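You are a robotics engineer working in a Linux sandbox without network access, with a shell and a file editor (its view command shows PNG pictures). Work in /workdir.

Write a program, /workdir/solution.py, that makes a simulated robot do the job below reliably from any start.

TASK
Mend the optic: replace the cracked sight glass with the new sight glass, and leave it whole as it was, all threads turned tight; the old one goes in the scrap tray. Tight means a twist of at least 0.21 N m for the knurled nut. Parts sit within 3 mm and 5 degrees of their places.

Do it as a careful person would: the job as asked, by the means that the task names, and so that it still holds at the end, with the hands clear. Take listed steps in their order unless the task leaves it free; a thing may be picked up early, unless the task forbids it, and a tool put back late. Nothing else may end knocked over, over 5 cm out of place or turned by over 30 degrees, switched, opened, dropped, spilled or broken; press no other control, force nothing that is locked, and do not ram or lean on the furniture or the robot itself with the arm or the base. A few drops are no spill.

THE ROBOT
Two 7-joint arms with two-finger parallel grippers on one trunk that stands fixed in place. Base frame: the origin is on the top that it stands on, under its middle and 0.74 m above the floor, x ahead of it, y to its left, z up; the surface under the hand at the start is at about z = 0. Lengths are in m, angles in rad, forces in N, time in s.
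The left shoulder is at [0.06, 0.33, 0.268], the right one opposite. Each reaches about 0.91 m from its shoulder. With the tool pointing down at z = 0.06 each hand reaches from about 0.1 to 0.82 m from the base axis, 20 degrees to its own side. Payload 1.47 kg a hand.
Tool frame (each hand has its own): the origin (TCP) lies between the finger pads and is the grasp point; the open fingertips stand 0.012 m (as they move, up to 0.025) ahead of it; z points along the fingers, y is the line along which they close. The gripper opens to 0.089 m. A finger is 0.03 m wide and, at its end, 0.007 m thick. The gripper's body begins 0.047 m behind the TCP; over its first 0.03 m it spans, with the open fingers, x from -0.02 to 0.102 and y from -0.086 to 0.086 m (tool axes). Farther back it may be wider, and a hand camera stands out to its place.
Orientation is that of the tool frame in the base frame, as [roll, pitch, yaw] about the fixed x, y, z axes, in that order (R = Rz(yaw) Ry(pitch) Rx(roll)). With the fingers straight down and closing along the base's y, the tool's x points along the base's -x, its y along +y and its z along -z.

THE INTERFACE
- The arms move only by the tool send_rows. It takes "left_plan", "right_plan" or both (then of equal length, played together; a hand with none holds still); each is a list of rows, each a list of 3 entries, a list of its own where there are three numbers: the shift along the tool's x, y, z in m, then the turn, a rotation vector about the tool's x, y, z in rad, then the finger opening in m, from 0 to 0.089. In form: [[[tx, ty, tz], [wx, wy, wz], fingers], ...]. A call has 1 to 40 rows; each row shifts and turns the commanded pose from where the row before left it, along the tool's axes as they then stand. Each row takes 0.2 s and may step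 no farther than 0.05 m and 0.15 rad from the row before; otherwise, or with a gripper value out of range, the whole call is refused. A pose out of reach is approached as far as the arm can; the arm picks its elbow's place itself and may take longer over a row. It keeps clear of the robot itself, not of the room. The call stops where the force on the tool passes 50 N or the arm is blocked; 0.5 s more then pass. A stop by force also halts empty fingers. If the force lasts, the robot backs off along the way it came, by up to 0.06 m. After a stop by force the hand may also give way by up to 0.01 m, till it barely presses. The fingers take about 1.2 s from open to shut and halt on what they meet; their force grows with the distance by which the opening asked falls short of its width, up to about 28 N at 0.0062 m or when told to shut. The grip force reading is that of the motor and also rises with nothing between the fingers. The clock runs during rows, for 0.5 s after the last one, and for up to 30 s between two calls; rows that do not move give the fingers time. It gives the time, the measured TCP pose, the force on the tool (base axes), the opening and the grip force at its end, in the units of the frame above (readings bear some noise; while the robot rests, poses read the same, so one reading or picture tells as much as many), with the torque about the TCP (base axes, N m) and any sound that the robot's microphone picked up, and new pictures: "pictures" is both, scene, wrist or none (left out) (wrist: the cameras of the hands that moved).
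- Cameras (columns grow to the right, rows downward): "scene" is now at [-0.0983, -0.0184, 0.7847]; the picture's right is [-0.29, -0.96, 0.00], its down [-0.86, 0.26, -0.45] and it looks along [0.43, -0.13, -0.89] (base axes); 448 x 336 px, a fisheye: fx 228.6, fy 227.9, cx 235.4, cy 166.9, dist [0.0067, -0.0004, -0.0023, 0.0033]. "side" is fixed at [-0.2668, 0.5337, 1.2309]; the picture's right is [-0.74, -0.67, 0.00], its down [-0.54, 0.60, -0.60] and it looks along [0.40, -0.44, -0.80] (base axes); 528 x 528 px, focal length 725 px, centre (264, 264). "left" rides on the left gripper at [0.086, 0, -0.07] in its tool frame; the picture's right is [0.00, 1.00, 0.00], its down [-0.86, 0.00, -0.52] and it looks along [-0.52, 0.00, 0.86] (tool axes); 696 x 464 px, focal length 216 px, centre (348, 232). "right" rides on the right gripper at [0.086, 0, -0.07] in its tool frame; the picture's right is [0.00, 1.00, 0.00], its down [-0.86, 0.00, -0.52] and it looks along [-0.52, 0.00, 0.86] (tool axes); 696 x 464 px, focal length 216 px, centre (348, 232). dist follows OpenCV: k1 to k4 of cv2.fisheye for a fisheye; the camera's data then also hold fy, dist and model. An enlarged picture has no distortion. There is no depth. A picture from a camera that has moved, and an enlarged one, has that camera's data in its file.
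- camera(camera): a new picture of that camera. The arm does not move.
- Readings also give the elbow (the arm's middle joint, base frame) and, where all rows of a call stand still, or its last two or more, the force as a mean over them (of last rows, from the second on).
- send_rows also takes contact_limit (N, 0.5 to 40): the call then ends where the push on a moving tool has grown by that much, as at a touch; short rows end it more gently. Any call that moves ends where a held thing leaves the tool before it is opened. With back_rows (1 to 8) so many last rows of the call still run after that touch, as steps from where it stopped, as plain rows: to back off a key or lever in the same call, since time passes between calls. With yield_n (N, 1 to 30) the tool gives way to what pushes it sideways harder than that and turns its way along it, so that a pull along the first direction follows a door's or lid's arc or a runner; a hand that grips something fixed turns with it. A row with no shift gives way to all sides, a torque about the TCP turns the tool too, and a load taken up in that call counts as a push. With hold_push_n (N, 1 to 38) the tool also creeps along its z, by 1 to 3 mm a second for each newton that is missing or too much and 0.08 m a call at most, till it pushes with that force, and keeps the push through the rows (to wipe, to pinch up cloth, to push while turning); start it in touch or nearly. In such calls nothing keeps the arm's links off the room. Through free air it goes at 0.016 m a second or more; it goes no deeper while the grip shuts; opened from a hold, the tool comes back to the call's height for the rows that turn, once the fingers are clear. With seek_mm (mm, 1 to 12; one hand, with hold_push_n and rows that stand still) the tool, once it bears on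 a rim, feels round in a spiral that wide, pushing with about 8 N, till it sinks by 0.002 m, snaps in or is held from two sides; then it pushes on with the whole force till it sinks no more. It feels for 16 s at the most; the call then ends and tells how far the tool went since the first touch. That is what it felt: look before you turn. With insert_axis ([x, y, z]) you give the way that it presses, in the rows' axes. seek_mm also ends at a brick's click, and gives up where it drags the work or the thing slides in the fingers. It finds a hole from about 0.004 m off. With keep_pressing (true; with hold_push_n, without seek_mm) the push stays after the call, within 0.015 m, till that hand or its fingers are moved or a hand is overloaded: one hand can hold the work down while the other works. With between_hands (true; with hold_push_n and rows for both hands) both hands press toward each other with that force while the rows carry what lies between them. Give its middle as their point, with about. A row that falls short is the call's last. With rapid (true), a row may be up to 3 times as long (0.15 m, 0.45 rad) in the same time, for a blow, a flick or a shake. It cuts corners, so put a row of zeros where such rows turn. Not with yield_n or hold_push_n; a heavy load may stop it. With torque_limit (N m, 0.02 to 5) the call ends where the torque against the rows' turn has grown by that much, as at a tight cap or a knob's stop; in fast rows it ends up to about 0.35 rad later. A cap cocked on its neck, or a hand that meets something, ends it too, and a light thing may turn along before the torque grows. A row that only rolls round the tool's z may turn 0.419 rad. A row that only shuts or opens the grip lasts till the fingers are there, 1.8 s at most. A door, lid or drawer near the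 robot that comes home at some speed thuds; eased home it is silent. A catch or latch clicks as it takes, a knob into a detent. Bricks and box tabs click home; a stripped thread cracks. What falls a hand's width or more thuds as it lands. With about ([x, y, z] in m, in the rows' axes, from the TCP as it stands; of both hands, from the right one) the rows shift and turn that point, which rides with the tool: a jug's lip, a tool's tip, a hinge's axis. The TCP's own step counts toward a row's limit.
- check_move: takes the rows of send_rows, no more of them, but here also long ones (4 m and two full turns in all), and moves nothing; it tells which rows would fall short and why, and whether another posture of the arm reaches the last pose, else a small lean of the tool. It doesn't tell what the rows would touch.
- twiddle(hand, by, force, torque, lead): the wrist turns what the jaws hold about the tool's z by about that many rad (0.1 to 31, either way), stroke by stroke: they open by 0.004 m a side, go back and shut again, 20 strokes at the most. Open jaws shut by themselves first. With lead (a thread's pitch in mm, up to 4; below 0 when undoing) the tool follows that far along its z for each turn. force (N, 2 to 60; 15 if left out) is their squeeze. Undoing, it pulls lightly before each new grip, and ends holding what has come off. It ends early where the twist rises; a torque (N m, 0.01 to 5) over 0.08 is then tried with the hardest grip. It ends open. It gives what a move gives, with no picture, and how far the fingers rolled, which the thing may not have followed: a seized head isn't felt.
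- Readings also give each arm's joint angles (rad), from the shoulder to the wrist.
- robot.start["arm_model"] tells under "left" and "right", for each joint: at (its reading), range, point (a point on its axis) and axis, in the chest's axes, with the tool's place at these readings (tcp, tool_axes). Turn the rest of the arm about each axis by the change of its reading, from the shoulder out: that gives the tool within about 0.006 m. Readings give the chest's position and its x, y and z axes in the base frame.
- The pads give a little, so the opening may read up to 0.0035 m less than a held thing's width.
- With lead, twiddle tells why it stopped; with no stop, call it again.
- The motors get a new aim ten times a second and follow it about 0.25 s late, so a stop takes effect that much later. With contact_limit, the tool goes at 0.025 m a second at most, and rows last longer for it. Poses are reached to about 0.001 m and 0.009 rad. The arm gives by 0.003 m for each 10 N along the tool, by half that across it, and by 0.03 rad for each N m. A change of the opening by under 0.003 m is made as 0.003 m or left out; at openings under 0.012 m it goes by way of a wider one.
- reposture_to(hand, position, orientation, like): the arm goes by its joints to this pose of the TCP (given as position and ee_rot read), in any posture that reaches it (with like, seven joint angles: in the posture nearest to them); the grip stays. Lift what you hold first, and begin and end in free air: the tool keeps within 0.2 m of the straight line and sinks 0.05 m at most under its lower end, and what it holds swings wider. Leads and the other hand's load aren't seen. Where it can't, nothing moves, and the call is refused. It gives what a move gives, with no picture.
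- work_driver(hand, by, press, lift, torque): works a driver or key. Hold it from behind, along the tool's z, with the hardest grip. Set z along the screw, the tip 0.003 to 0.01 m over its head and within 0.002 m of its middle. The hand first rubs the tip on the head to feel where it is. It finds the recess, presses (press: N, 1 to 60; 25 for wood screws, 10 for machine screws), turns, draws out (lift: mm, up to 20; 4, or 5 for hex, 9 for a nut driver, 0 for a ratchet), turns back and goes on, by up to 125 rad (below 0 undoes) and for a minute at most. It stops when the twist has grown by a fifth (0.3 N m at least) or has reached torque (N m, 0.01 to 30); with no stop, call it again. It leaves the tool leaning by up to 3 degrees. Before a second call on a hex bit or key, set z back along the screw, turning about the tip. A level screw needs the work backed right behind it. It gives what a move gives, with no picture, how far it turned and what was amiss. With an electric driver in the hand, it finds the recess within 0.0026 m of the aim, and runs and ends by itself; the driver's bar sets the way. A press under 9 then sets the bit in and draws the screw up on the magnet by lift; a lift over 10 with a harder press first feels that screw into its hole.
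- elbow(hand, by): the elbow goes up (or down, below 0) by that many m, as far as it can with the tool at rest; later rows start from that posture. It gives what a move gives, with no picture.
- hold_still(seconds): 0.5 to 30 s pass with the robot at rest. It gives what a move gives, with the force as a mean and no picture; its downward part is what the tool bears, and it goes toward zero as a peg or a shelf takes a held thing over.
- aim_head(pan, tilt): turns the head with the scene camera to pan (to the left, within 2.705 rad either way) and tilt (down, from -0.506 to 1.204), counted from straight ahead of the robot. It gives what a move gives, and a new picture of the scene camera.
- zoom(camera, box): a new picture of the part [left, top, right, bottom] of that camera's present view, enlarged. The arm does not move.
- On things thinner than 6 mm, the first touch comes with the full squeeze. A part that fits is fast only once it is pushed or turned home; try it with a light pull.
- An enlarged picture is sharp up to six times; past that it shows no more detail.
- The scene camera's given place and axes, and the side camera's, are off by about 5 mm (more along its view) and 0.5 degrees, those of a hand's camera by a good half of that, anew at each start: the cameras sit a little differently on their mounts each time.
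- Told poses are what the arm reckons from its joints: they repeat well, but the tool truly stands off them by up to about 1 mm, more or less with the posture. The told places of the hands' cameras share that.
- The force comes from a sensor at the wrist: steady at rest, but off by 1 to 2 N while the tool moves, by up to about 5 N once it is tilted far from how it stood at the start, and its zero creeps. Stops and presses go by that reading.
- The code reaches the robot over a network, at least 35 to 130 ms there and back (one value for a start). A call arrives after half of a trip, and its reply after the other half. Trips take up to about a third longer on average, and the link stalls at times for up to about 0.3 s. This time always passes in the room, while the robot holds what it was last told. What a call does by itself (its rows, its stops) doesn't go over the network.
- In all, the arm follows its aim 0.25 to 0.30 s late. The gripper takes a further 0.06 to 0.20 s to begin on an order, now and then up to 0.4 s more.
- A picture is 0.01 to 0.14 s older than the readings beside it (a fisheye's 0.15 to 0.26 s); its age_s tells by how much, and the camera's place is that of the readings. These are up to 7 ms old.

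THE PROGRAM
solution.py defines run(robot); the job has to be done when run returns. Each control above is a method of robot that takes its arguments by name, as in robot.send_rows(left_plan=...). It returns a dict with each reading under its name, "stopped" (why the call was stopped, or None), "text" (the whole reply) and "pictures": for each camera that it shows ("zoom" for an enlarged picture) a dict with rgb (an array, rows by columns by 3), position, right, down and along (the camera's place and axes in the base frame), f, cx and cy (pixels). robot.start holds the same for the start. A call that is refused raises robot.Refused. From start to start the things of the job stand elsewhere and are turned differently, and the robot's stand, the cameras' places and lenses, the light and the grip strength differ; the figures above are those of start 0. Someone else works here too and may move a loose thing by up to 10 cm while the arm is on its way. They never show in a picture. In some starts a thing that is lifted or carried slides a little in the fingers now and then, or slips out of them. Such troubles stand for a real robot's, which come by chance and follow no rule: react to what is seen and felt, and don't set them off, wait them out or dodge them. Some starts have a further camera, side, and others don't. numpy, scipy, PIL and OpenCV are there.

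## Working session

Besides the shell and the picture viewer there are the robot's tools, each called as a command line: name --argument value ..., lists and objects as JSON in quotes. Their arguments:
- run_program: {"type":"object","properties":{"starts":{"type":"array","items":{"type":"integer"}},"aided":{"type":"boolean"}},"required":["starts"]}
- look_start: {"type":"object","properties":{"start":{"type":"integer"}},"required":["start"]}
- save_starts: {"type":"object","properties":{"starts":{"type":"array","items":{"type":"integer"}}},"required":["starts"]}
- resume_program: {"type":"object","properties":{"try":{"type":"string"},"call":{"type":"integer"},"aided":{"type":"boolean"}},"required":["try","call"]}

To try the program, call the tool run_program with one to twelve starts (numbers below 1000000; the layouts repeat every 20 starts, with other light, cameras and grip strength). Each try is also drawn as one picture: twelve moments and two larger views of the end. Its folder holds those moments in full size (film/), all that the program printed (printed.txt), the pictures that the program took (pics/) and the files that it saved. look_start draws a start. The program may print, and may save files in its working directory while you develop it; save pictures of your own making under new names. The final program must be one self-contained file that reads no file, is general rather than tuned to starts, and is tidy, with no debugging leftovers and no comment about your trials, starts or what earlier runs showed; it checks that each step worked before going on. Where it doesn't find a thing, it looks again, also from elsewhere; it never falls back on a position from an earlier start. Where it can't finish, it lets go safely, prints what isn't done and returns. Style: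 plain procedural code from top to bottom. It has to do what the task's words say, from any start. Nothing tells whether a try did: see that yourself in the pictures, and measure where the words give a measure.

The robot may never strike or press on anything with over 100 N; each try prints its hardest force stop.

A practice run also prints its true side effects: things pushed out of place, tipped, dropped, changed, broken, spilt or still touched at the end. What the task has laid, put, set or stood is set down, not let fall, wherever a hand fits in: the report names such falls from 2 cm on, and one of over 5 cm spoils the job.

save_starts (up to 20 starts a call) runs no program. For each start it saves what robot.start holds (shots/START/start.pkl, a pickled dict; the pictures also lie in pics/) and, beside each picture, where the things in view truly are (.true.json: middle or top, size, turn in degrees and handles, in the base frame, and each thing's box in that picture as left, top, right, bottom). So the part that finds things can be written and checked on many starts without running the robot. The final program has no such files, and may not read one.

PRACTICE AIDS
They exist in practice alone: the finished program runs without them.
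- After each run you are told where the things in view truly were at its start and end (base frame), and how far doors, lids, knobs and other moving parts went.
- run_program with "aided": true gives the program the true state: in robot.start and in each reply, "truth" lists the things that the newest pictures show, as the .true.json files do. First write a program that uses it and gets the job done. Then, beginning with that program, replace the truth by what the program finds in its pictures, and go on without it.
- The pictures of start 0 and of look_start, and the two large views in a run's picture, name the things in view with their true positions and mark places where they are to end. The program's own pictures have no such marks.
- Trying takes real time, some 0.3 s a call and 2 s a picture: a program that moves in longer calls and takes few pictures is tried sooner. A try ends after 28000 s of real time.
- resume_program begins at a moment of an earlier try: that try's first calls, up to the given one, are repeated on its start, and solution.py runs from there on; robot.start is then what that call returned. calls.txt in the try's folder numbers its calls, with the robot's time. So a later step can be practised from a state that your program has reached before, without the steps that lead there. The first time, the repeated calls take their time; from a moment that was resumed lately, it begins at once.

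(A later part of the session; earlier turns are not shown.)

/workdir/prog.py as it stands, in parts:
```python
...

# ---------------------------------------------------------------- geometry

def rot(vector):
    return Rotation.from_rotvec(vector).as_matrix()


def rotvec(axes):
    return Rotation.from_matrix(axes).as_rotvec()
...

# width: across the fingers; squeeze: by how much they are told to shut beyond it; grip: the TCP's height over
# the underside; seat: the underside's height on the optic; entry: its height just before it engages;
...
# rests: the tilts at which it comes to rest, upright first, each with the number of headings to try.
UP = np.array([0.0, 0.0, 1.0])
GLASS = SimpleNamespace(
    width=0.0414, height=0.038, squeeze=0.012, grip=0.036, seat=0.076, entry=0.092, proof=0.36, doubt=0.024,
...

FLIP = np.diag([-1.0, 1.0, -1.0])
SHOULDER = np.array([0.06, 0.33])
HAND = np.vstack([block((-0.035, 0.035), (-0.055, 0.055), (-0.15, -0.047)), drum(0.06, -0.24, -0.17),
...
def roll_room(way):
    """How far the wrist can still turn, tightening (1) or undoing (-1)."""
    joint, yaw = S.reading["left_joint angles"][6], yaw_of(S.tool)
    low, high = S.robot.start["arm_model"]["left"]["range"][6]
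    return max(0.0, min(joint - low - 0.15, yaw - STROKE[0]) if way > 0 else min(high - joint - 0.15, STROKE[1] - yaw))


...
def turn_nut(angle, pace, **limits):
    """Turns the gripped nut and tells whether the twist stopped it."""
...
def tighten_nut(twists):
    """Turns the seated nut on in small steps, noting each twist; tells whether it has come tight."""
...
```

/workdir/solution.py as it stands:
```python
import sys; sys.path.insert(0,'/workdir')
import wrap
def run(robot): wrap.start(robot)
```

```bash
cd /workdir && sed -n 760,1190p prog.py
```

```text
                                 lens_spread=(0.004,) * 3 + (0.006,) * 3)
    if merit < 0:
        raise Mishap("the views of the cork do not agree")
    S.where["optic"] = at_height(nut, 0)
    for name in ("nut", "head", "seal", "old glass"):
        S.where[name] = at_height(nut, PARTS[name].seat)


# ---------------------------------------------------------------- taking and placing parts

def span(name, tool):
    """A part's size between the fingers."""
    return PARTS[name].height if endwise(np.linalg.inv(tool) @ S.where[name]) else PARTS[name].width


def finger_reach(tool, way):
    """How far from a surface that faces this way the TCP stays when the fingertips just clear it."""
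    return 0.015 * abs(tool[:3, 0] @ way) - 0.025 * tool[:3, 2] @ way + 0.002


def grasp(name, yaw, lean=0.0, shift=0.0, skew=0.0):
    """The tool round a part. On a fallen one, the fingers also clear the side that it is to be set down on."""
    frame, part = S.where[name], PARTS[name]
    lying = abs(frame[2, 2]) < 0.9
    if lying or name == "head":
        x, y = frame[:2, 2 if lying else 0]
        yaw += (np.arctan2(y, x) - yaw + np.pi / 4) % (np.pi / 2) - np.pi / 4 + skew
    tool, points = hand_down(middle_of(name, frame), yaw, lean), apply(frame, part.shape)
    way = hand_down((0, 0, 0), yaw)[:3, 0]
    aside = shift * way
    if frame[2, 2] >= 0.9 or endwise(np.linalg.inv(tool) @ frame):
        tool[:3, 3] -= 0.01 * np.sin(lean) * way
    else:
        way *= np.sign(way @ frame[:3, 2]) if lying else 1
        tool[:3, 3] += ((points @ way).min() + finger_reach(tool, way) - tool[:3, 3] @ way) * way
    return at_height(pose(aside) @ tool, max(0, points[:, 2].min()) + finger_reach(tool, UP) + part.grip - 0.027)


def grasp_cost(name, tool):
    """Low for an upright tool, with the camera on the head's label side, that can turn a fallen part upright."""
    grip = np.linalg.inv(tool) @ S.where[name]
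    short = abs(righting_lean(grip) - np.clip(righting_lean(grip), *LEAN_SPAN))
    return 0.07 * abs(lean_of(tool)) + 0.14 * short + 0.2 * endwise(grip) + 0.003 * grip[0, 0] * (name == "head")


def best_grasp(name):
    """The yaw, lean, shift and skew of the best grasp; the last three serve where a part lies close by something."""
    lying = abs(S.where[name][2, 2]) < 0.9
    choices = [[0]] * 3 if on_optic(name) else [LEANS, (0, 0.008, -0.008), (0, 0.3, -0.3) if lying else [0]]
    styles = np.array(list(product(YAWS[::4] + 0.3 if lying or name == "head" else YAWS, *choices)))
    tools = [grasp(name, *style) for style in styles]
    costs = [grasp_cost(name, tool) for tool in tools] + np.abs(styles[:, 2:]) @ (1.5, 0.1) + whims(len(tools))
    skip = PARTS if on_optic(name) else [name]
    return styles[best_of(tools, [span(name, tool) + PLAY for tool in tools], skip, costs)]


def look_again(name):
    pic = close_up(middle_of(name, S.where[name]), 0.045)
    frame, merit = settle(pic, name, S.where[name])
    if merit < 0 and not on_optic(name):
        frame, merit = settle(pic, name, S.where[name], askew=True)
    if merit < 0:
        raise Mishap(f"the {name} is not where it was")
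    S.where[name] = frame
    return pic


def reach_for(name):
    """Brings the open fingers round a part, once two looks agree on where it is; gives the last picture."""
    style = best_grasp(name)
    tool = grasp(name, *style)
    S.span = span(name, tool)
    set_fingers(S.span + PLAY)
    hover = max(tool[2, 3] + 0.05, ROD_TOP + 0.035 if on_optic(name) else 0)
    travel(at_height(tool, hover))
    style[0] = yaw_of(tool) - style[3]
    look_again(name)
    move(at_height(grasp(name, *style), hover))
    before = S.where[name]
    look_again(name)
    if np.linalg.norm((S.where[name] - before)[:2, 3]) > 0.004:
        raise Mishap(f"the {name} is being moved")
    if feel(tool[2, 3] - S.tool[2, 3], 5):
        raise Mishap(f"the fingers met something on their way round the {name}")
    pic = look_again(name)
    move(grasp(name, *style))
    return pic


def close_on(name):
    set_fingers(S.span - PARTS[name].squeeze)
    if abs(S.reading["left_gripper_width"] - S.span) > 0.004:
        raise Mishap(f"the fingers did not close on the {name}")


def hold(name):
    """Notes how a part sits in the shut fingers, which have squared it between them."""
    grip = np.linalg.inv(S.tool) @ S.where[name]
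    squared = grip[:3, 2] * ((0, 1, 0) if endwise(grip) else (1, 0, 1))
    middle, turn = middle_of(name, grip), rot(np.cross(grip[:3, 2], squared))
    S.held, S.grip = name, pose(middle - turn @ middle, turn) @ grip


def let_go():
    name = release()
    set_fingers(S.span + PLAY)
    return name


def lift_off():
    """Draws the held part straight up, off the rod or the table."""
    rise = ROD_TOP + 0.015 - (S.tool @ S.grip)[2, 3] if on_optic(S.held) else 0.015
    if feel(rise, 15):
        raise Mishap(f"the {let_go()} does not come free")


def pick(name):
    pic = reach_for(name)
    S.home.setdefault(name, S.home["old glass"] if name == "new glass" else S.where[name])
    if name == "head" and S.label is None:
        S.label = label_in(pic, S.where[name])
    if name == "nut" and on_optic(name):
        unscrew_nut()
    else:
        close_on(name)
    hold(name)
    lift_off()


def look_in_hand():
    """Measures how the held part sits between the fingers."""
    name = S.held
    pic = close_up(middle_of(name, S.tool @ S.grip), 0.04)
    squash = min(1, (S.reading["left_gripper_width"] + 0.0003) / S.span) if name == "seal" else 1
    hand = S.tool @ np.diag([1, squash, 1, 1])
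    spread = (0.004, 0.001, 0.004, 0, 0.1, 0.01 if name == "head" else 0)
    for slide in (0, 0.007, 0.014, -0.007):
        frame, merit, _ = fit([pic], name, raised(hand @ S.grip, -slide), spread, 0.008, S.tool[:3, :3])
        if merit > 0:
            S.grip = np.linalg.inv(hand) @ frame
            return


def tool_for(goal):
    """The tool pose that puts the held part at a goal."""
    return goal @ np.linalg.inv(S.grip)


def bring(goal):
    """Moves the held part to a goal close by, and corrects by sight."""
    move(tool_for(goal))
    for _ in range(5):
        look_in_hand()
        error = np.linalg.inv(S.tool) @ tool_for(goal)
        shift, turn = error[:3, 3], rotvec(error[:3, :3])
        if np.linalg.norm(shift[:2]) < 0.0005 and abs(shift[2]) < 0.0015 and np.linalg.norm(turn) < 0.015:
            break
        share = 1 if np.linalg.norm(shift) > 0.002 else 0.6
        move(S.tool @ pose(share * shift, rot(share * turn)))


def best_goal(places, skip):
    """The held part on one of these places, rather an early one, as upright as can be and with room for the hand."""
    tools, costs, righting = [], [], righting_lean(S.grip)
    for lean in np.unique(np.clip(righting, LEAN_SPAN[0], (0.55, 0.8, LEAN_SPAN[1]))):
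        for yaw in YAWS:
            frame = hand_down((0, 0, 0), yaw, lean) @ S.grip
            foot = np.r_[middle_of(S.held, frame)[:2], apply(frame, PARTS[S.held].shape)[:, 2].min()]
            tools += [hand_down(place - foot, yaw, lean) for place in places]
            costs += [0.1 * abs(righting - lean) + 0.0005 * rank for rank in range(len(places))]
    return tools[best_of(tools, S.span + PLAY, skip, np.array(costs))] @ S.grip


def set_down(goal):
    """Stands the held part on the table or in the tray, by touch."""
    travel(tool_for(raised(goal, 0.045)))
    look_in_hand()
    move(tool_for(raised(goal, 0.04)))
    if feel(-0.03, 4) or not feel(-0.02, 3, 0.0015):
        S.where["obstacle"] = upright([*goal[:2, 3], 0])
        raise Mishap(f"the {S.held} did not come to stand where it should")
    name = let_go()
    S.where[name] = at_height(S.where[name], goal[2, 3])
    move(raised(S.tool, 0.05))


def free_spots(count=8):
    """Places near the optic where a part can wait, with room round it and away from the arm's foot; best first."""
    hulls = [ConvexHull(solid[:, :2]).equations for solid in solids()]
    spots = box(np.arange(0.08, 0.45, 0.01), np.arange(-0.3, 0.34, 0.01), [0])
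    gaps = np.min([(spots[:, :2] @ hull[:, :2].T + hull[:, 2]).max(1) for hull in hulls], 0)
    reach = np.linalg.norm(spots[:, :2] - SHOULDER, axis=1)
    room = 0.06 if S.grip[2, 2] < -0.8 else 0.1  # a fallen part needs more
    costs = (np.linalg.norm(spots - S.where["optic"][:3, 3], axis=1)
             + 6 * np.maximum(room - gaps, 0) + 3 * np.maximum(0.28 - reach, 0))
    usable = (gaps > 0.04) & (reach > 0.21) & (apply(np.linalg.inv(S.where["leaflet"]), spots)[:, 0] < 0.06)
    best = []
    for spot in spots[usable][np.argsort(costs[usable])]:
        if len(best) < count and all(np.linalg.norm(spot - other) > 0.045 for other in best):
            best.append(spot)
    return best


def put_aside():
    set_down(best_goal(free_spots(), []))


def tray_goal():
    return best_goal(apply(S.where["tray"], box((0, -0.02, 0.02), (0, -0.01, 0.01), [TRAY_FLOOR])), ["tray"])


def look_at_tray():
    tray = spot_tray(overview())
    if tray is None:
        del S.where["tray"]
        survey()
    else:
        S.where["tray"] = tray


def put_in_tray():
    travel(at_height(tool_for(tray_goal()), 0.2))
    look_at_tray()
    set_down(tray_goal())
    travel(at_height(S.tool, 0.2))
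    look_at_tray()
    look_again("old glass")
    if not in_tray("old glass"):
        raise Mishap("the old glass is not in the tray")


def is_down(depth):
    """Whether the held part has got that low; if it seems not, it may have slid in the fingers."""
    if (S.tool @ S.grip)[2, 3] > depth + 0.002:
        look_in_hand()
    return (S.tool @ S.grip)[2, 3] <= depth + 0.002


def lower_onto_optic(short=0.0):
    """Threads the held part over the rod and lowers it till it rests that far short of its seat."""
    name = S.held
    goal = raised(S.home[name], short)
    depth = goal[2, 3]
    if name != "head":
        goal = best_goal([goal[:3, 3]], PARTS.keys() | {"optic"})
    travel(tool_for(at_height(goal, ROD_TOP + 0.015)))
    look_in_hand()
    bring(at_height(goal, PARTS[name].entry))
    for _ in range(3):
        feel(depth - 0.003 - (S.tool @ S.grip)[2, 3], 5, 0.002)
        if is_down(depth):
            return
        play(still(2), hold_push_n=5, seek_mm=3)
        if is_down(depth):
            return
    raise Mishap(f"the {name} does not go down to its seat")


def check_seat(name):
    """Compares a part on the optic with how it sat at first."""
    look_again(name)
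    change = np.linalg.inv(S.home[name]) @ S.where[name]
    turn = abs(rotvec(change[:3, :3])[2]) if name == "head" else 0
    if abs(change[2, 3]) > 0.0018 or np.linalg.norm(change[:2, 3]) > 0.003 or turn > 0.05:
        raise Mishap(f"the {name} does not sit as it should")
    move(at_height(S.tool, ROD_TOP + 0.06))
    if name == "head":
        read_label()
        if np.linalg.norm(rotvec(S.home[name][:3, :3].T @ S.where[name][:3, :3])) > 0.5:
            raise Mishap("the head is the wrong way round")


def put_back():
    lower_onto_optic()
    check_seat(let_go())


# ---------------------------------------------------------------- the nut

def roll(angle, pace, lead=PITCH, **limits):
    """Turns the tool about its own axis, following the thread; above 0 tightens."""
    count = int(abs(angle) / pace) + 1
    return play([[[0, 0, angle / count * lead / (2 * np.pi)], [0, 0, angle / count], S.opening]] * count, **limits)


def roll_room(way):
    """How far the wrist can still turn, tightening (1) or undoing (-1)."""
    joint, yaw = S.reading["left_joint angles"][6], yaw_of(S.tool)
    low, high = S.robot.start["arm_model"]["left"]["range"][6]
    return max(0.0, min(joint - low - 0.15, yaw - STROKE[0]) if way > 0 else min(high - joint - 0.15, STROKE[1] - yaw))


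def new_grip(way):
    """Lets go of the nut, winds the wrist back and grips it again, on the rod's axis."""
    set_fingers(S.span + PLAY)
    roll(-way * roll_room(-way), 0.41, lead=0)
    play(still())
    look_again("nut")
    S.where["nut"] = at_height(S.where["optic"], S.where["nut"][2, 3])
    move(grasp("nut", yaw_of(S.tool)))
    S.idle_twist = S.reading["left_ft_torque"][2]
    close_on("nut")


def turn_nut(angle, pace, **limits):
    """Turns the gripped nut and tells whether the twist stopped it."""
    start = S.tool
    stopped = roll(angle, pace, **limits)
    turned = yaw_of(S.tool) - yaw_of(start)
    S.where["nut"] = raised(S.where["nut"], turned * PITCH / (2 * np.pi))
    if abs(turned) > 2.5:  # the nut has led the hand about half way round the rod
        S.where["optic"][:2, 3] = (start[:2, 3] + S.tool[:2, 3]) / 2
    return stopped


def nut_follows():
    """Pulls lightly at the gripped nut and tells whether it comes; if not, the hand goes back."""
    height = S.tool[2, 3]
    play(rows_along([S.tool, raised(S.tool, 0.003)]) + still(2))
    if S.tool[2, 3] > height + 0.0015:
        S.where["nut"] = raised(S.where["nut"], S.tool[2, 3] - height)
        return True
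    play(rows_along([S.tool, raised(S.tool, -0.003)]) + still())
    return False


def unscrew_nut():
    for _ in range(20):
        new_grip(-1)
        turn_nut(-roll_room(-1), 0.41)
        if nut_follows():
            return
    raise Mishap("the nut does not come off")


def tighten_nut(twists):
    """Turns the seated nut on in small steps, noting each twist; tells whether it has come tight."""
    for _ in range(min(30, int(roll_room(1) / 0.035))):
        turn_nut(0.035, 0.05)
        twists.append(S.reading["left_ft_torque"][2] - S.idle_twist)
        steady = np.convolve(twists, (0.5, 0.5), "valid")
        if steady[-1] > FULL_TWIST or max(steady[:-20], default=0) > LEAST_TWIST:
            return True
    return False


def screw_on_nut():
    """Sets the nut on its thread, runs it down stroke by stroke and tightens it."""
    lower_onto_optic(THREAD_LENGTH)
    look_again(let_go())
    if S.where["nut"][2, 3] < S.home["nut"][2, 3] + THREAD_LENGTH / 2:
        raise Mishap("the nut has missed its thread")
    twists = [0.0]
    for _ in range(24):
        new_grip(1)
        if turn_nut(roll_room(1), 0.2, torque_limit=0.1) and tighten_nut(twists):
            set_fingers(S.span + PLAY)
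            return check_seat("nut")
    raise Mishap("the nut does not come tight")


# ---------------------------------------------------------------- the job

def withdraw():
    """Lifts the hand clear of everything, with what it holds."""
    if not S.held:
        set_fingers(S.span + PLAY)
    feel(max(0.0, 0.21 - S.tool[2, 3]), 15)


def transfer(name, place):
    """Picks a part up and hands it to place(). A fallen part is stood up first; a mishap means starting anew."""
    for S.attempt in range(ATTEMPTS):
        try:
            if S.attempt:
                withdraw()
                if S.held:
                    put_aside()
                find(name)
                if place is put_in_tray and in_tray(name) and S.attempt > 4:
                    return  # it fell where it belongs, and the fingers can't get at it
            pick(name)
            if S.grip[2, 2] < -0.98:
                return place()
        except (Mishap, S.robot.Refused) as mishap:
            print(f"Setback: {mishap}.")
    raise Mishap(f"the {name} could not be moved")


def look_round():
    for station in RIGHT_STATIONS:
        take_station("right", *station)
    take_station("left", *LEFT_STATION)
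    survey()
    calibrate()
    S.where["new glass"] = search("new glass", S.where["optic"][:2, 3], False)


def stop_safely():
    """Sets down what the hand still holds and lifts the hand clear."""
    try:
        withdraw()
        if S.held:
            put_aside()
        withdraw()
    except (Mishap, S.robot.Refused) as mishap:
        print(f"The hand is not clear: {mishap}.")


def run(robot):
    S.robot, S.white, S.lens, S.mounts, S.label = robot, None, np.zeros(6), [], None
    S.attempt, S.dice = 0, np.random.default_rng(0)
    S.where, S.home, S.held, S.grip, S.span, S.opening = {"robot": pose()}, {}, None, None, 0.07, 0.089
    take_reading(robot.start)
    steps = [("take off", "nut", put_aside), ("take off", "head", put_aside), ("take off", "seal", put_aside),
             ("scrap", "old glass", put_in_tray), ("fit", "new glass", put_back), ("fit", "seal", put_back),
             ("fit", "head", put_back), ("screw on", "nut", screw_on_nut)]
    try:
        look_round()
        while steps:
            transfer(*steps[0][1:])
            steps.pop(0)
        move(raised(S.tool, 0.12))
        print("The new glass is in, the nut is tight and the old glass is in the tray.")
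    except (Mishap, robot.Refused) as mishap:
        print(f"Stopped, as {mishap}. Still to do:", ", ".join(f"{verb} the {name}" for verb, name, _ in steps))
        stop_safely()
```

```bash
cd /workdir && python3 - <<'EOF'
s=open('prog.py').read()
a='''# width: across the fingers;'''
s=s.replace('''UP = np.array([0.0, 0.0, 1.0])
GLASS =''','''GLASS =''')
s=s.replace('''# ---------------------------------------------------------------- geometry

def rot(vector):''','''# ---------------------------------------------------------------- geometry

UP = np.array([0.0, 0.0, 1.0])
FLIP = np.diag([-1.0, 1.0, -1.0])  # the tool's axes with the fingers straight down


def rot(vector):''')
s=s.replace('''FLIP = np.diag([-1.0, 1.0, -1.0])
SHOULDER''','''SHOULDER''')
s=s.replace('''        if turn_nut(roll_room(1), 0.2, torque_limit=0.1) and tighten_nut(twists):
            set_fingers''','''        if turn_nut(roll_room(1), 0.2, torque_limit=0.1) and tighten_nut(twists):
            print(f"The nut took a twist of {max(twists):.2f} N m.")
            set_fingers''')
open('prog.py','w').write(s)
EOF
grep -n "^UP\|^FLIP\|took a twist" prog.py; rm -f DROPS; cp prog.py solution.py; python3 -c "import solution" ; python3 -m pyflakes solution.py 2>&1 | head; awk 'length>120' solution.py | wc -l
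```

```text
25:UP = np.array([0.0, 0.0, 1.0])
26:FLIP = np.diag([-1.0, 1.0, -1.0])  # the tool's axes with the fingers straight down
1118:            print(f"The nut took a twist of {max(twists):.2f} N m.")
python3.13: No module named pyflakes
0
```

run_program --starts '[106,107,108,109,110,111,112,113,114,115,116,117]' --aided false

```text
start 106: the program ran to its end; ended at 671 s after 478 calls; force stops 0; side effects: none; picture: runs/033_start106/film.png
truly, at the start (base frame, m): new sight glass middle [0.365, 0.022, 0.019], turned 42.0 degrees; top seal middle [0.305, 0.17, 0.116], turned -90.0 degrees; optic head middle [0.305, 0.17, 0.132], turned -90.0 degrees; knurled nut middle [0.305, 0.17, 0.16], turned -90.0 degrees; cork middle [0.305, 0.17, 0.168], turned -90.0 degrees; cracked sight glass middle [0.305, 0.17, 0.095], turned -90.0 degrees; optic scrap top [0.206, 0.013, 0.004], turned -172.0 degrees; leaflet middle [0.545, 0.217, 0.133], turned -81.0 degrees; scrap tray middle [0.206, 0.013, 0.015], turned -172.0 degrees
truly, at the end (base frame, m): new sight glass middle [0.305, 0.17, 0.095], turned 42.0 degrees; top seal middle [0.305, 0.17, 0.116], turned -114.0 degrees; optic head middle [0.305, 0.17, 0.132], turned -90.0 degrees; knurled nut middle [0.305, 0.17, 0.16], turned -112.0 degrees; cork middle [0.305, 0.17, 0.168], turned -112.0 degrees; cracked sight glass middle [0.209, 0.012, 0.023], turned -90.0 degrees; optic scrap top [0.206, 0.013, 0.004], turned -172.0 degrees; leaflet middle [0.545, 0.217, 0.133], turned -81.0 degrees; scrap tray middle [0.206, 0.013, 0.015], turned -172.0 degrees
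Setback: the seal is not where it was.
The nut took a twist of 0.43 N m.
The new glass is in, the nut is tight and the old glass is in the tray.

start 107: the program ran to its end; ended at 667 s after 508 calls; force stops 0; side effects: none; picture: runs/033_start107/film.png
truly, at the start (base frame, m): new sight glass middle [0.289, 0.053, 0.019], turned -28.0 degrees; top seal middle [0.205, 0.22, 0.116], turned -90.0 degrees; optic head middle [0.205, 0.22, 0.132], turned -90.0 degrees; knurled nut middle [0.205, 0.22, 0.16], turned -90.0 degrees; cork middle [0.205, 0.22, 0.168], turned -90.0 degrees; cracked sight glass middle [0.205, 0.22, 0.095], turned -90.0 degrees; optic scrap top [0.149, 0.038, 0.004], turned 75.0 degrees; leaflet middle [0.447, 0.189, 0.133], turned -87.0 degrees
truly, at the end (base frame, m): new sight glass middle [0.205, 0.221, 0.095], turned -28.0 degrees; top seal middle [0.205, 0.22, 0.116], turned -158.0 degrees; optic head middle [0.205, 0.22, 0.132], turned -90.0 degrees; knurled nut middle [0.205, 0.22, 0.16], turned -126.0 degrees; cork middle [0.205, 0.22, 0.168], turned -126.0 degrees; cracked sight glass middle [0.15, 0.035, 0.023], turned -135.0 degrees; optic scrap top [0.149, 0.038, 0.004], turned 75.0 degrees; leaflet middle [0.447, 0.189, 0.133], turned -87.0 degrees; scrap tray middle [0.149, 0.038, 0.015], turned 75.0 degrees
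The nut took a twist of 0.44 N m.
The new glass is in, the nut is tight and the old glass is in the tray.

start 108: the program ran to its end; ended at 655 s after 484 calls; force stops 0; side effects: none; picture: runs/033_start108/film.png
truly, at the start (base frame, m): new sight glass middle [0.348, 0.171, 0.019], turned -169.0 degrees; top seal middle [0.255, 0.17, 0.116], turned -90.0 degrees; optic head middle [0.255, 0.17, 0.132], turned -90.0 degrees; knurled nut middle [0.255, 0.17, 0.16], turned -90.0 degrees; cork middle [0.255, 0.17, 0.168], turned -90.0 degrees; cracked sight glass middle [0.255, 0.17, 0.095], turned -90.0 degrees; optic scrap top [0.202, 0.0, 0.004], turned -80.0 degrees; leaflet middle [0.513, 0.276, 0.133], turned -98.0 degrees; clamp bar middle [0.335, 0.61, 0.004], turned -97.0 degrees
truly, at the end (base frame, m): new sight glass middle [0.255, 0.17, 0.095], turned 146.0 degrees; top seal middle [0.255, 0.17, 0.116], turned -87.0 degrees; optic head middle [0.255, 0.17, 0.132], turned -90.0 degrees; knurled nut middle [0.255, 0.17, 0.16], turned -145.0 degrees; cork middle [0.255, 0.17, 0.168], turned -145.0 degrees; cracked sight glass middle [0.204, -0.003, 0.023], turned -89.0 degrees; optic scrap top [0.202, 0.0, 0.004], turned -80.0 degrees; scrap tray middle [0.202, 0.0, 0.015], turned -80.0 degrees; leaflet middle [0.513, 0.276, 0.133], turned -98.0 degrees
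Setback: the new glass is not where it was.
The nut took a twist of 0.45 N m.
The new glass is in, the nut is tight and the old glass is in the tray.

start 109: the program ran to its end; ended at 631 s after 458 calls; force stops 0; side effects: none; picture: runs/033_start109/film.png
truly, at the start (base frame, m): new sight glass middle [0.152, -0.01, 0.019], turned 59.0 degrees; top seal middle [0.205, 0.17, 0.116], turned -90.0 degrees; optic head middle [0.205, 0.17, 0.132], turned -90.0 degrees; knurled nut middle [0.205, 0.17, 0.16], turned -90.0 degrees; cork middle [0.205, 0.17, 0.168], turned -90.0 degrees; cracked sight glass middle [0.205, 0.17, 0.095], turned -90.0 degrees; optic scrap top [0.29, -0.007, 0.004], turned -9.0 degrees; leaflet middle [0.421, 0.298, 0.133], turned -83.0 degrees; scrap tray middle [0.29, -0.007, 0.015], turned -9.0 degrees; clamp bar middle [0.285, 0.61, 0.004], turned -97.0 degrees
truly, at the end (base frame, m): new sight glass middle [0.205, 0.17, 0.095], turned 14.0 degrees; top seal middle [0.205, 0.17, 0.116], turned -85.0 degrees; optic head middle [0.205, 0.17, 0.132], turned -90.0 degrees; knurled nut middle [0.205, 0.17, 0.16], turned 179.0 degrees; cork middle [0.205, 0.17, 0.168], turned 179.0 degrees; cracked sight glass middle [0.293, -0.008, 0.023], turned -84.0 degrees; optic scrap top [0.29, -0.007, 0.004], turned -9.0 degrees; leaflet middle [0.421, 0.298, 0.133], turned -83.0 degrees; scrap tray middle [0.29, -0.007, 0.015], turned -9.0 degrees
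The nut took a twist of 0.42 N m.
The new glass is in, the nut is tight and the old glass is in the tray.

start 110: the program ran to its end; ended at 582 s after 453 calls; force stops 0; side effects: none; picture: runs/033_start110/film.png
truly, at the start (base frame, m): new sight glass middle [0.238, 0.007, 0.019], turned 140.0 degrees; top seal middle [0.255, 0.17, 0.116], turned -90.0 degrees; optic head middle [0.255, 0.17, 0.132], turned -90.0 degrees; knurled nut middle [0.255, 0.17, 0.16], turned -90.0 degrees; cork middle [0.255, 0.17, 0.168], turned -90.0 degrees; cracked sight glass middle [0.255, 0.17, 0.095], turned -90.0 degrees; optic scrap top [0.242, -0.161, 0.004], turned -104.0 degrees; leaflet middle [0.503, 0.161, 0.133], turned -93.0 degrees; scrap tray middle [0.242, -0.161, 0.015], turned -104.0 degrees
truly, at the end (base frame, m): new sight glass middle [0.255, 0.17, 0.095], turned 139.0 degrees; top seal middle [0.255, 0.17, 0.116], turned -85.0 degrees; optic head middle [0.255, 0.17, 0.132], turned -90.0 degrees; knurled nut middle [0.255, 0.17, 0.16], turned -155.0 degrees; cork middle [0.255, 0.17, 0.168], turned -155.0 degrees; cracked sight glass middle [0.244, -0.162, 0.023], turned -90.0 degrees; optic scrap top [0.242, -0.161, 0.004], turned -104.0 degrees; leaflet middle [0.503, 0.161, 0.133], turned -93.0 degrees
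The nut took a twist of 0.45 N m.
The new glass is in, the nut is tight and the old glass is in the tray.

start 111: the program ran to its end; ended at 686 s after 492 calls; force stops 0; side effects: none; picture: runs/033_start111/film.png
truly, at the start (base frame, m): new sight glass middle [0.289, 0.081, 0.019], turned 73.0 degrees; top seal middle [0.205, 0.17, 0.116], turned -90.0 degrees; optic head middle [0.205, 0.17, 0.132], turned -90.0 degrees; knurled nut middle [0.205, 0.17, 0.16], turned -90.0 degrees; cork middle [0.205, 0.17, 0.168], turned -90.0 degrees; cracked sight glass middle [0.205, 0.17, 0.095], turned -90.0 degrees; optic scrap top [0.189, -0.063, 0.004], turned -154.0 degrees; leaflet middle [0.473, 0.176, 0.133], turned -103.0 degrees; scrap tray middle [0.189, -0.063, 0.015], turned -154.0 degrees
truly, at the end (base frame, m): new sight glass middle [0.205, 0.17, 0.095], turned -40.0 degrees; top seal middle [0.205, 0.17, 0.116], turned -90.0 degrees; optic head middle [0.205, 0.17, 0.132], turned -90.0 degrees; knurled nut middle [0.205, 0.17, 0.16], turned 140.0 degrees; cork middle [0.205, 0.17, 0.168], turned 140.0 degrees; cracked sight glass middle [0.191, -0.065, 0.023], turned -90.0 degrees; optic scrap top [0.189, -0.063, 0.004], turned -154.0 degrees; leaflet middle [0.473, 0.176, 0.133], turned -103.0 degrees; scrap tray middle [0.189, -0.063, 0.015], turned -154.0 degrees
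Setback: the head is not where it was.
The nut took a twist of 0.46 N m.
The new glass is in, the nut is tight and the old glass is in the tray.

start 112: the program ran to its end; ended at 671 s after 500 calls; force stops 0; side effects: none; picture: runs/033_start112/film.png
truly, at the start (base frame, m): new sight glass middle [0.349, 0.083, 0.019], turned -113.0 degrees; top seal middle [0.255, 0.17, 0.116], turned -90.0 degrees; optic head middle [0.255, 0.17, 0.132], turned -90.0 degrees; knurled nut middle [0.255, 0.17, 0.16], turned -90.0 degrees; cork middle [0.255, 0.17, 0.168], turned -90.0 degrees; cracked sight glass middle [0.255, 0.17, 0.095], turned -90.0 degrees; optic scrap top [0.209, -0.161, 0.004], turned -112.0 degrees; leaflet middle [0.531, 0.275, 0.133], turned -89.0 degrees; scrap tray middle [0.209, -0.161, 0.015], turned -112.0 degrees
truly, at the end (base frame, m): new sight glass middle [0.255, 0.17, 0.095], turned 111.0 degrees; top seal middle [0.255, 0.17, 0.116], turned -90.0 degrees; optic head middle [0.255, 0.17, 0.132], turned -91.0 degrees; knurled nut middle [0.255, 0.17, 0.16], turned -102.0 degrees; cork middle [0.255, 0.17, 0.168], turned -102.0 degrees; cracked sight glass middle [0.21, -0.161, 0.023], turned -90.0 degrees; optic scrap top [0.209, -0.161, 0.004], turned -112.0 degrees; leaflet middle [0.531, 0.275, 0.133], turned -89.0 degrees
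Setback: the head is not where it was.
The nut took a twist of 0.42 N m.
The new glass is in, the nut is tight and the old glass is in the tray.

start 113: the program ran to its end; ended at 593 s after 441 calls; force stops 0; side effects: none; picture: runs/033_start113/film.png
truly, at the start (base frame, m): new sight glass middle [0.188, 0.162, 0.019], turned -131.0 degrees; top seal middle [0.255, 0.07, 0.116], turned -90.0 degrees; optic head middle [0.255, 0.07, 0.132], turned -90.0 degrees; knurled nut middle [0.255, 0.07, 0.16], turned -90.0 degrees; cork middle [0.255, 0.07, 0.168], turned -90.0 degrees; cracked sight glass middle [0.255, 0.07, 0.095], turned -90.0 degrees; optic scrap top [0.235, -0.177, 0.004], turned -130.0 degrees; scrap tray middle [0.235, -0.177, 0.015], turned -130.0 degrees; leaflet middle [0.527, 0.184, 0.133], turned -78.0 degrees
truly, at the end (base frame, m): new sight glass middle [0.255, 0.07, 0.095], turned -109.0 degrees; top seal middle [0.255, 0.07, 0.116], turned -90.0 degrees; optic head middle [0.255, 0.07, 0.132], turned -90.0 degrees; knurled nut middle [0.255, 0.07, 0.16], turned 146.0 degrees; cork middle [0.255, 0.07, 0.168], turned 146.0 degrees; cracked sight glass middle [0.238, -0.178, 0.023], turned -89.0 degrees; optic scrap top [0.235, -0.177, 0.004], turned -130.0 degrees; leaflet middle [0.527, 0.184, 0.133], turned -78.0 degrees; scrap tray middle [0.235, -0.177, 0.015], turned -130.0 degrees
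The nut took a twist of 0.41 N m.
The new glass is in, the nut is tight and the old glass is in the tray.

start 114: the program ran to its end; ended at 674 s after 496 calls; force stops 0; side effects: none; picture: runs/033_start114/film.png
truly, at the start (base frame, m): new sight glass middle [0.393, 0.049, 0.019], turned -165.0 degrees; top seal middle [0.255, 0.27, 0.116], turned -90.0 degrees; optic head middle [0.255, 0.27, 0.132], turned -90.0 degrees; knurled nut middle [0.255, 0.27, 0.16], turned -90.0 degrees; cork middle [0.255, 0.27, 0.168], turned -90.0 degrees; cracked sight glass middle [0.255, 0.27, 0.095], turned -90.0 degrees; optic scrap top [0.167, -0.101, 0.004], turned -109.0 degrees; leaflet middle [0.481, 0.361, 0.133], turned -77.0 degrees; clamp bar middle [0.335, 0.71, 0.004], turned -97.0 degrees
truly, at the end (base frame, m): new sight glass middle [0.255, 0.27, 0.095], turned -141.0 degrees; top seal middle [0.255, 0.27, 0.116], turned -88.0 degrees; optic head middle [0.255, 0.27, 0.132], turned -90.0 degrees; knurled nut middle [0.255, 0.27, 0.16], turned 170.0 degrees; cork middle [0.255, 0.27, 0.168], turned 170.0 degrees; cracked sight glass middle [0.169, -0.102, 0.023], turned -90.0 degrees; optic scrap top [0.167, -0.101, 0.004], turned -109.0 degrees; leaflet middle [0.481, 0.361, 0.133], turned -77.0 degrees
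The nut took a twist of 0.44 N m.
The new glass is in, the nut is tight and the old glass is in the tray.

start 115: the program ran to its end; ended at 574 s after 427 calls; force stops 0; side effects: none; picture: runs/033_start115/film.png
truly, at the start (base frame, m): new sight glass middle [0.182, -0.034, 0.019], turned 148.0 degrees; top seal middle [0.305, 0.07, 0.116], turned -90.0 degrees; optic head middle [0.305, 0.07, 0.132], turned -90.0 degrees; knurled nut middle [0.305, 0.07, 0.16], turned -90.0 degrees; cork middle [0.305, 0.07, 0.168], turned -90.0 degrees; cracked sight glass middle [0.305, 0.07, 0.095], turned -90.0 degrees; optic scrap top [0.325, -0.176, 0.004], turned 84.0 degrees; leaflet middle [0.524, 0.199, 0.133], turned -94.0 degrees; scrap tray middle [0.325, -0.176, 0.015], turned 84.0 degrees
truly, at the end (base frame, m): new sight glass middle [0.305, 0.07, 0.095], turned -165.0 degrees; top seal middle [0.305, 0.07, 0.116], turned -90.0 degrees; optic head middle [0.305, 0.07, 0.132], turned -90.0 degrees; knurled nut middle [0.305, 0.07, 0.16], turned -160.0 degrees; cork middle [0.305, 0.07, 0.168], turned -160.0 degrees; cracked sight glass middle [0.327, -0.177, 0.023], turned -90.0 degrees; optic scrap top [0.325, -0.176, 0.004], turned 84.0 degrees; leaflet middle [0.524, 0.199, 0.133], turned -94.0 degrees; scrap tray middle [0.325, -0.176, 0.015], turned 84.0 degrees
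The nut took a twist of 0.44 N m.
The new glass is in, the nut is tight and the old glass is in the tray.

start 116: the program ran to its end; ended at 621 s after 455 calls; force stops 0; side effects: none; picture: runs/033_start116/film.png
truly, at the start (base frame, m): new sight glass middle [0.429, 0.161, 0.019], turned 28.0 degrees; top seal middle [0.305, 0.17, 0.116], turned -90.0 degrees; optic head middle [0.305, 0.17, 0.132], turned -90.0 degrees; knurled nut middle [0.305, 0.17, 0.16], turned -90.0 degrees; cork middle [0.305, 0.17, 0.168], turned -90.0 degrees; cracked sight glass middle [0.305, 0.17, 0.095], turned -90.0 degrees; optic scrap top [0.144, 0.051, 0.004], turned -105.0 degrees; leaflet middle [0.595, 0.151, 0.133], turned -97.0 degrees
truly, at the end (base frame, m): new sight glass middle [0.305, 0.17, 0.095], turned 6.0 degrees; top seal middle [0.305, 0.17, 0.116], turned -91.0 degrees; optic head middle [0.305, 0.17, 0.132], turned -91.0 degrees; knurled nut middle [0.305, 0.17, 0.16], turned -150.0 degrees; cork middle [0.305, 0.17, 0.168], turned -150.0 degrees; cracked sight glass middle [0.145, 0.049, 0.023], turned -135.0 degrees; optic scrap top [0.144, 0.051, 0.004], turned -105.0 degrees; leaflet middle [0.595, 0.151, 0.133], turned -97.0 degrees; scrap tray middle [0.144, 0.051, 0.015], turned -105.0 degrees
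The nut took a twist of 0.44 N m.
The new glass is in, the nut is tight and the old glass is in the tray.

start 117: the program ran to its end; ended at 684 s after 505 calls; force stops 0; side effects: none; picture: runs/033_start117/film.png
truly, at the start (base frame, m): new sight glass middle [0.397, 0.154, 0.019], turned 69.0 degrees; top seal middle [0.305, 0.22, 0.116], turned -90.0 degrees; optic head middle [0.305, 0.22, 0.132], turned -90.0 degrees; knurled nut middle [0.305, 0.22, 0.16], turned -90.0 degrees; cork middle [0.305, 0.22, 0.168], turned -90.0 degrees; cracked sight glass middle [0.305, 0.22, 0.095], turned -90.0 degrees; optic scrap top [0.267, -0.001, 0.004], turned -91.0 degrees; leaflet middle [0.568, 0.141, 0.133], turned -82.0 degrees; clamp bar middle [0.385, 0.66, 0.004], turned -97.0 degrees; scrap tray middle [0.267, -0.001, 0.015], turned -91.0 degrees
truly, at the end (base frame, m): new sight glass middle [0.305, 0.22, 0.095], turned 69.0 degrees; top seal middle [0.305, 0.22, 0.116], turned -90.0 degrees; optic head middle [0.305, 0.22, 0.132], turned -90.0 degrees; knurled nut middle [0.305, 0.22, 0.16], turned 108.0 degrees; cork middle [0.305, 0.22, 0.168], turned 108.0 degrees; cracked sight glass middle [0.269, -0.002, 0.023], turned -90.0 degrees; optic scrap top [0.267, -0.001, 0.004], turned -91.0 degrees; leaflet middle [0.568, 0.141, 0.133], turned -82.0 degrees; scrap tray middle [0.267, -0.001, 0.015], turned -91.0 degrees
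The nut took a twist of 0.42 N m.
The new glass is in, the nut is tight and the old glass is in the tray.
```

View /workdir/runs/033_start107/film.png

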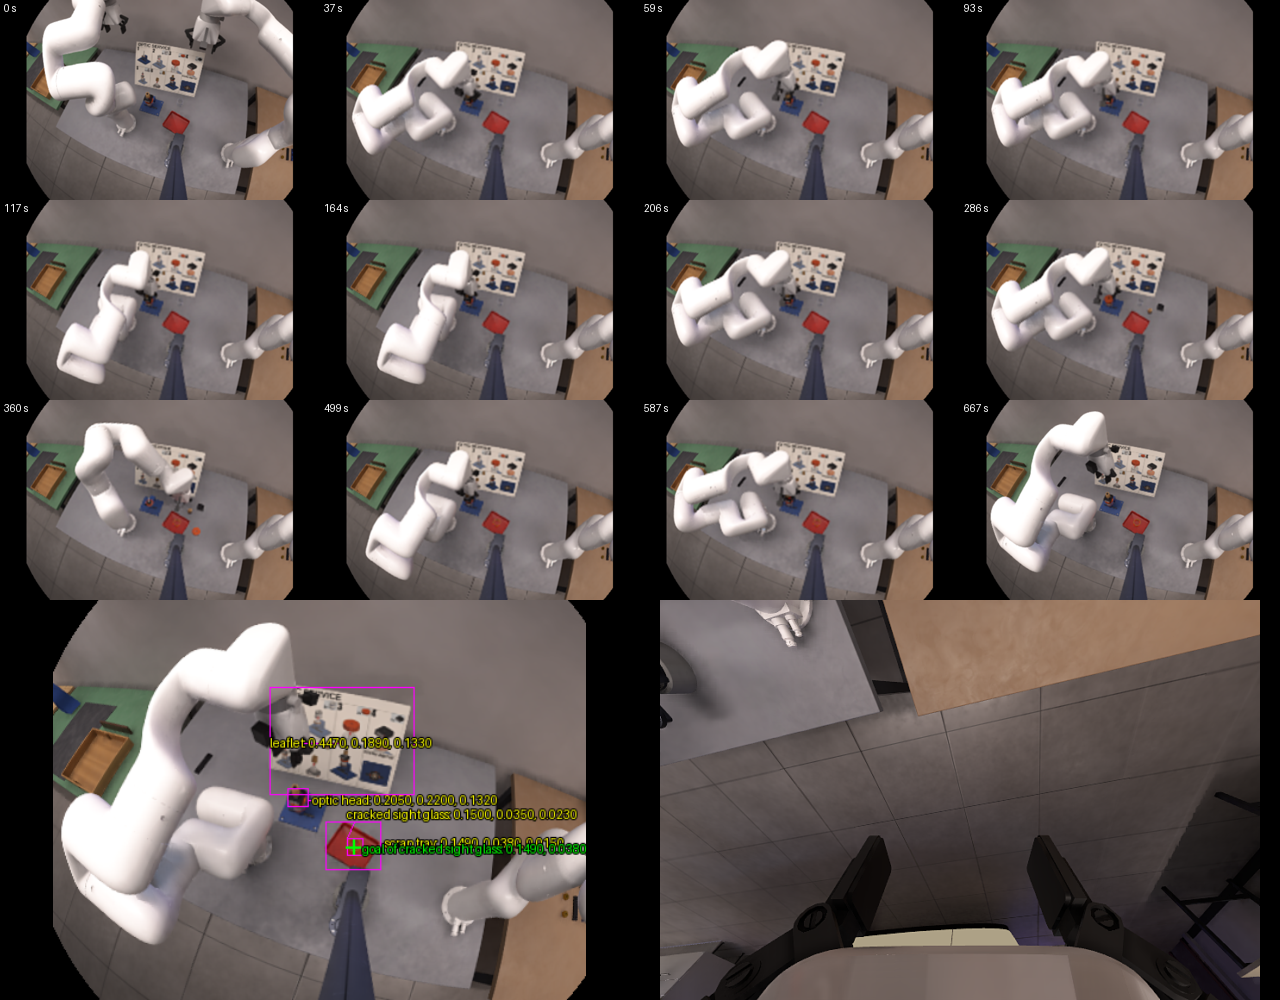

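```bash
cd /workdir; ls runs/033_start107 runs/033_start107/film
```

```text
runs/033_start107:
calls.txt
film
film.png
pics
printed.txt
solution.py

runs/033_start107/film:
00_0s.png
01_37s.png
02_59s.png
03_93s.png
04_117s.png
05_164s.png
06_206s.png
07_286s.png
08_360s.png
09_499s.png
10_587s.png
11_667s.png
```

```bash
cd /workdir && ls runs/033_start107/pics | tail -8; python3 - <<'EOF'
import glob,cv2,numpy as np
ims=[]
for d in sorted(glob.glob('runs/033_start*')):
    f=sorted(p for p in glob.glob(d+'/pics/*.png') if 'zoom' in p)[-1]
    im=cv2.resize(cv2.imread(f),(400,267)); cv2.putText(im,d[-3:],(5,20),0,0.7,(0,255,255),2); ims.append(im)
cv2.imwrite('v/end033.png',np.vstack([np.hstack(ims[i:i+4]) for i in range(0,12,4)]))
EOF
```

```text
505_zoom.json
505_zoom.png
513_zoom.json
513_zoom.png
551_zoom.json
551_zoom.png
557_zoom.json
557_zoom.png
```

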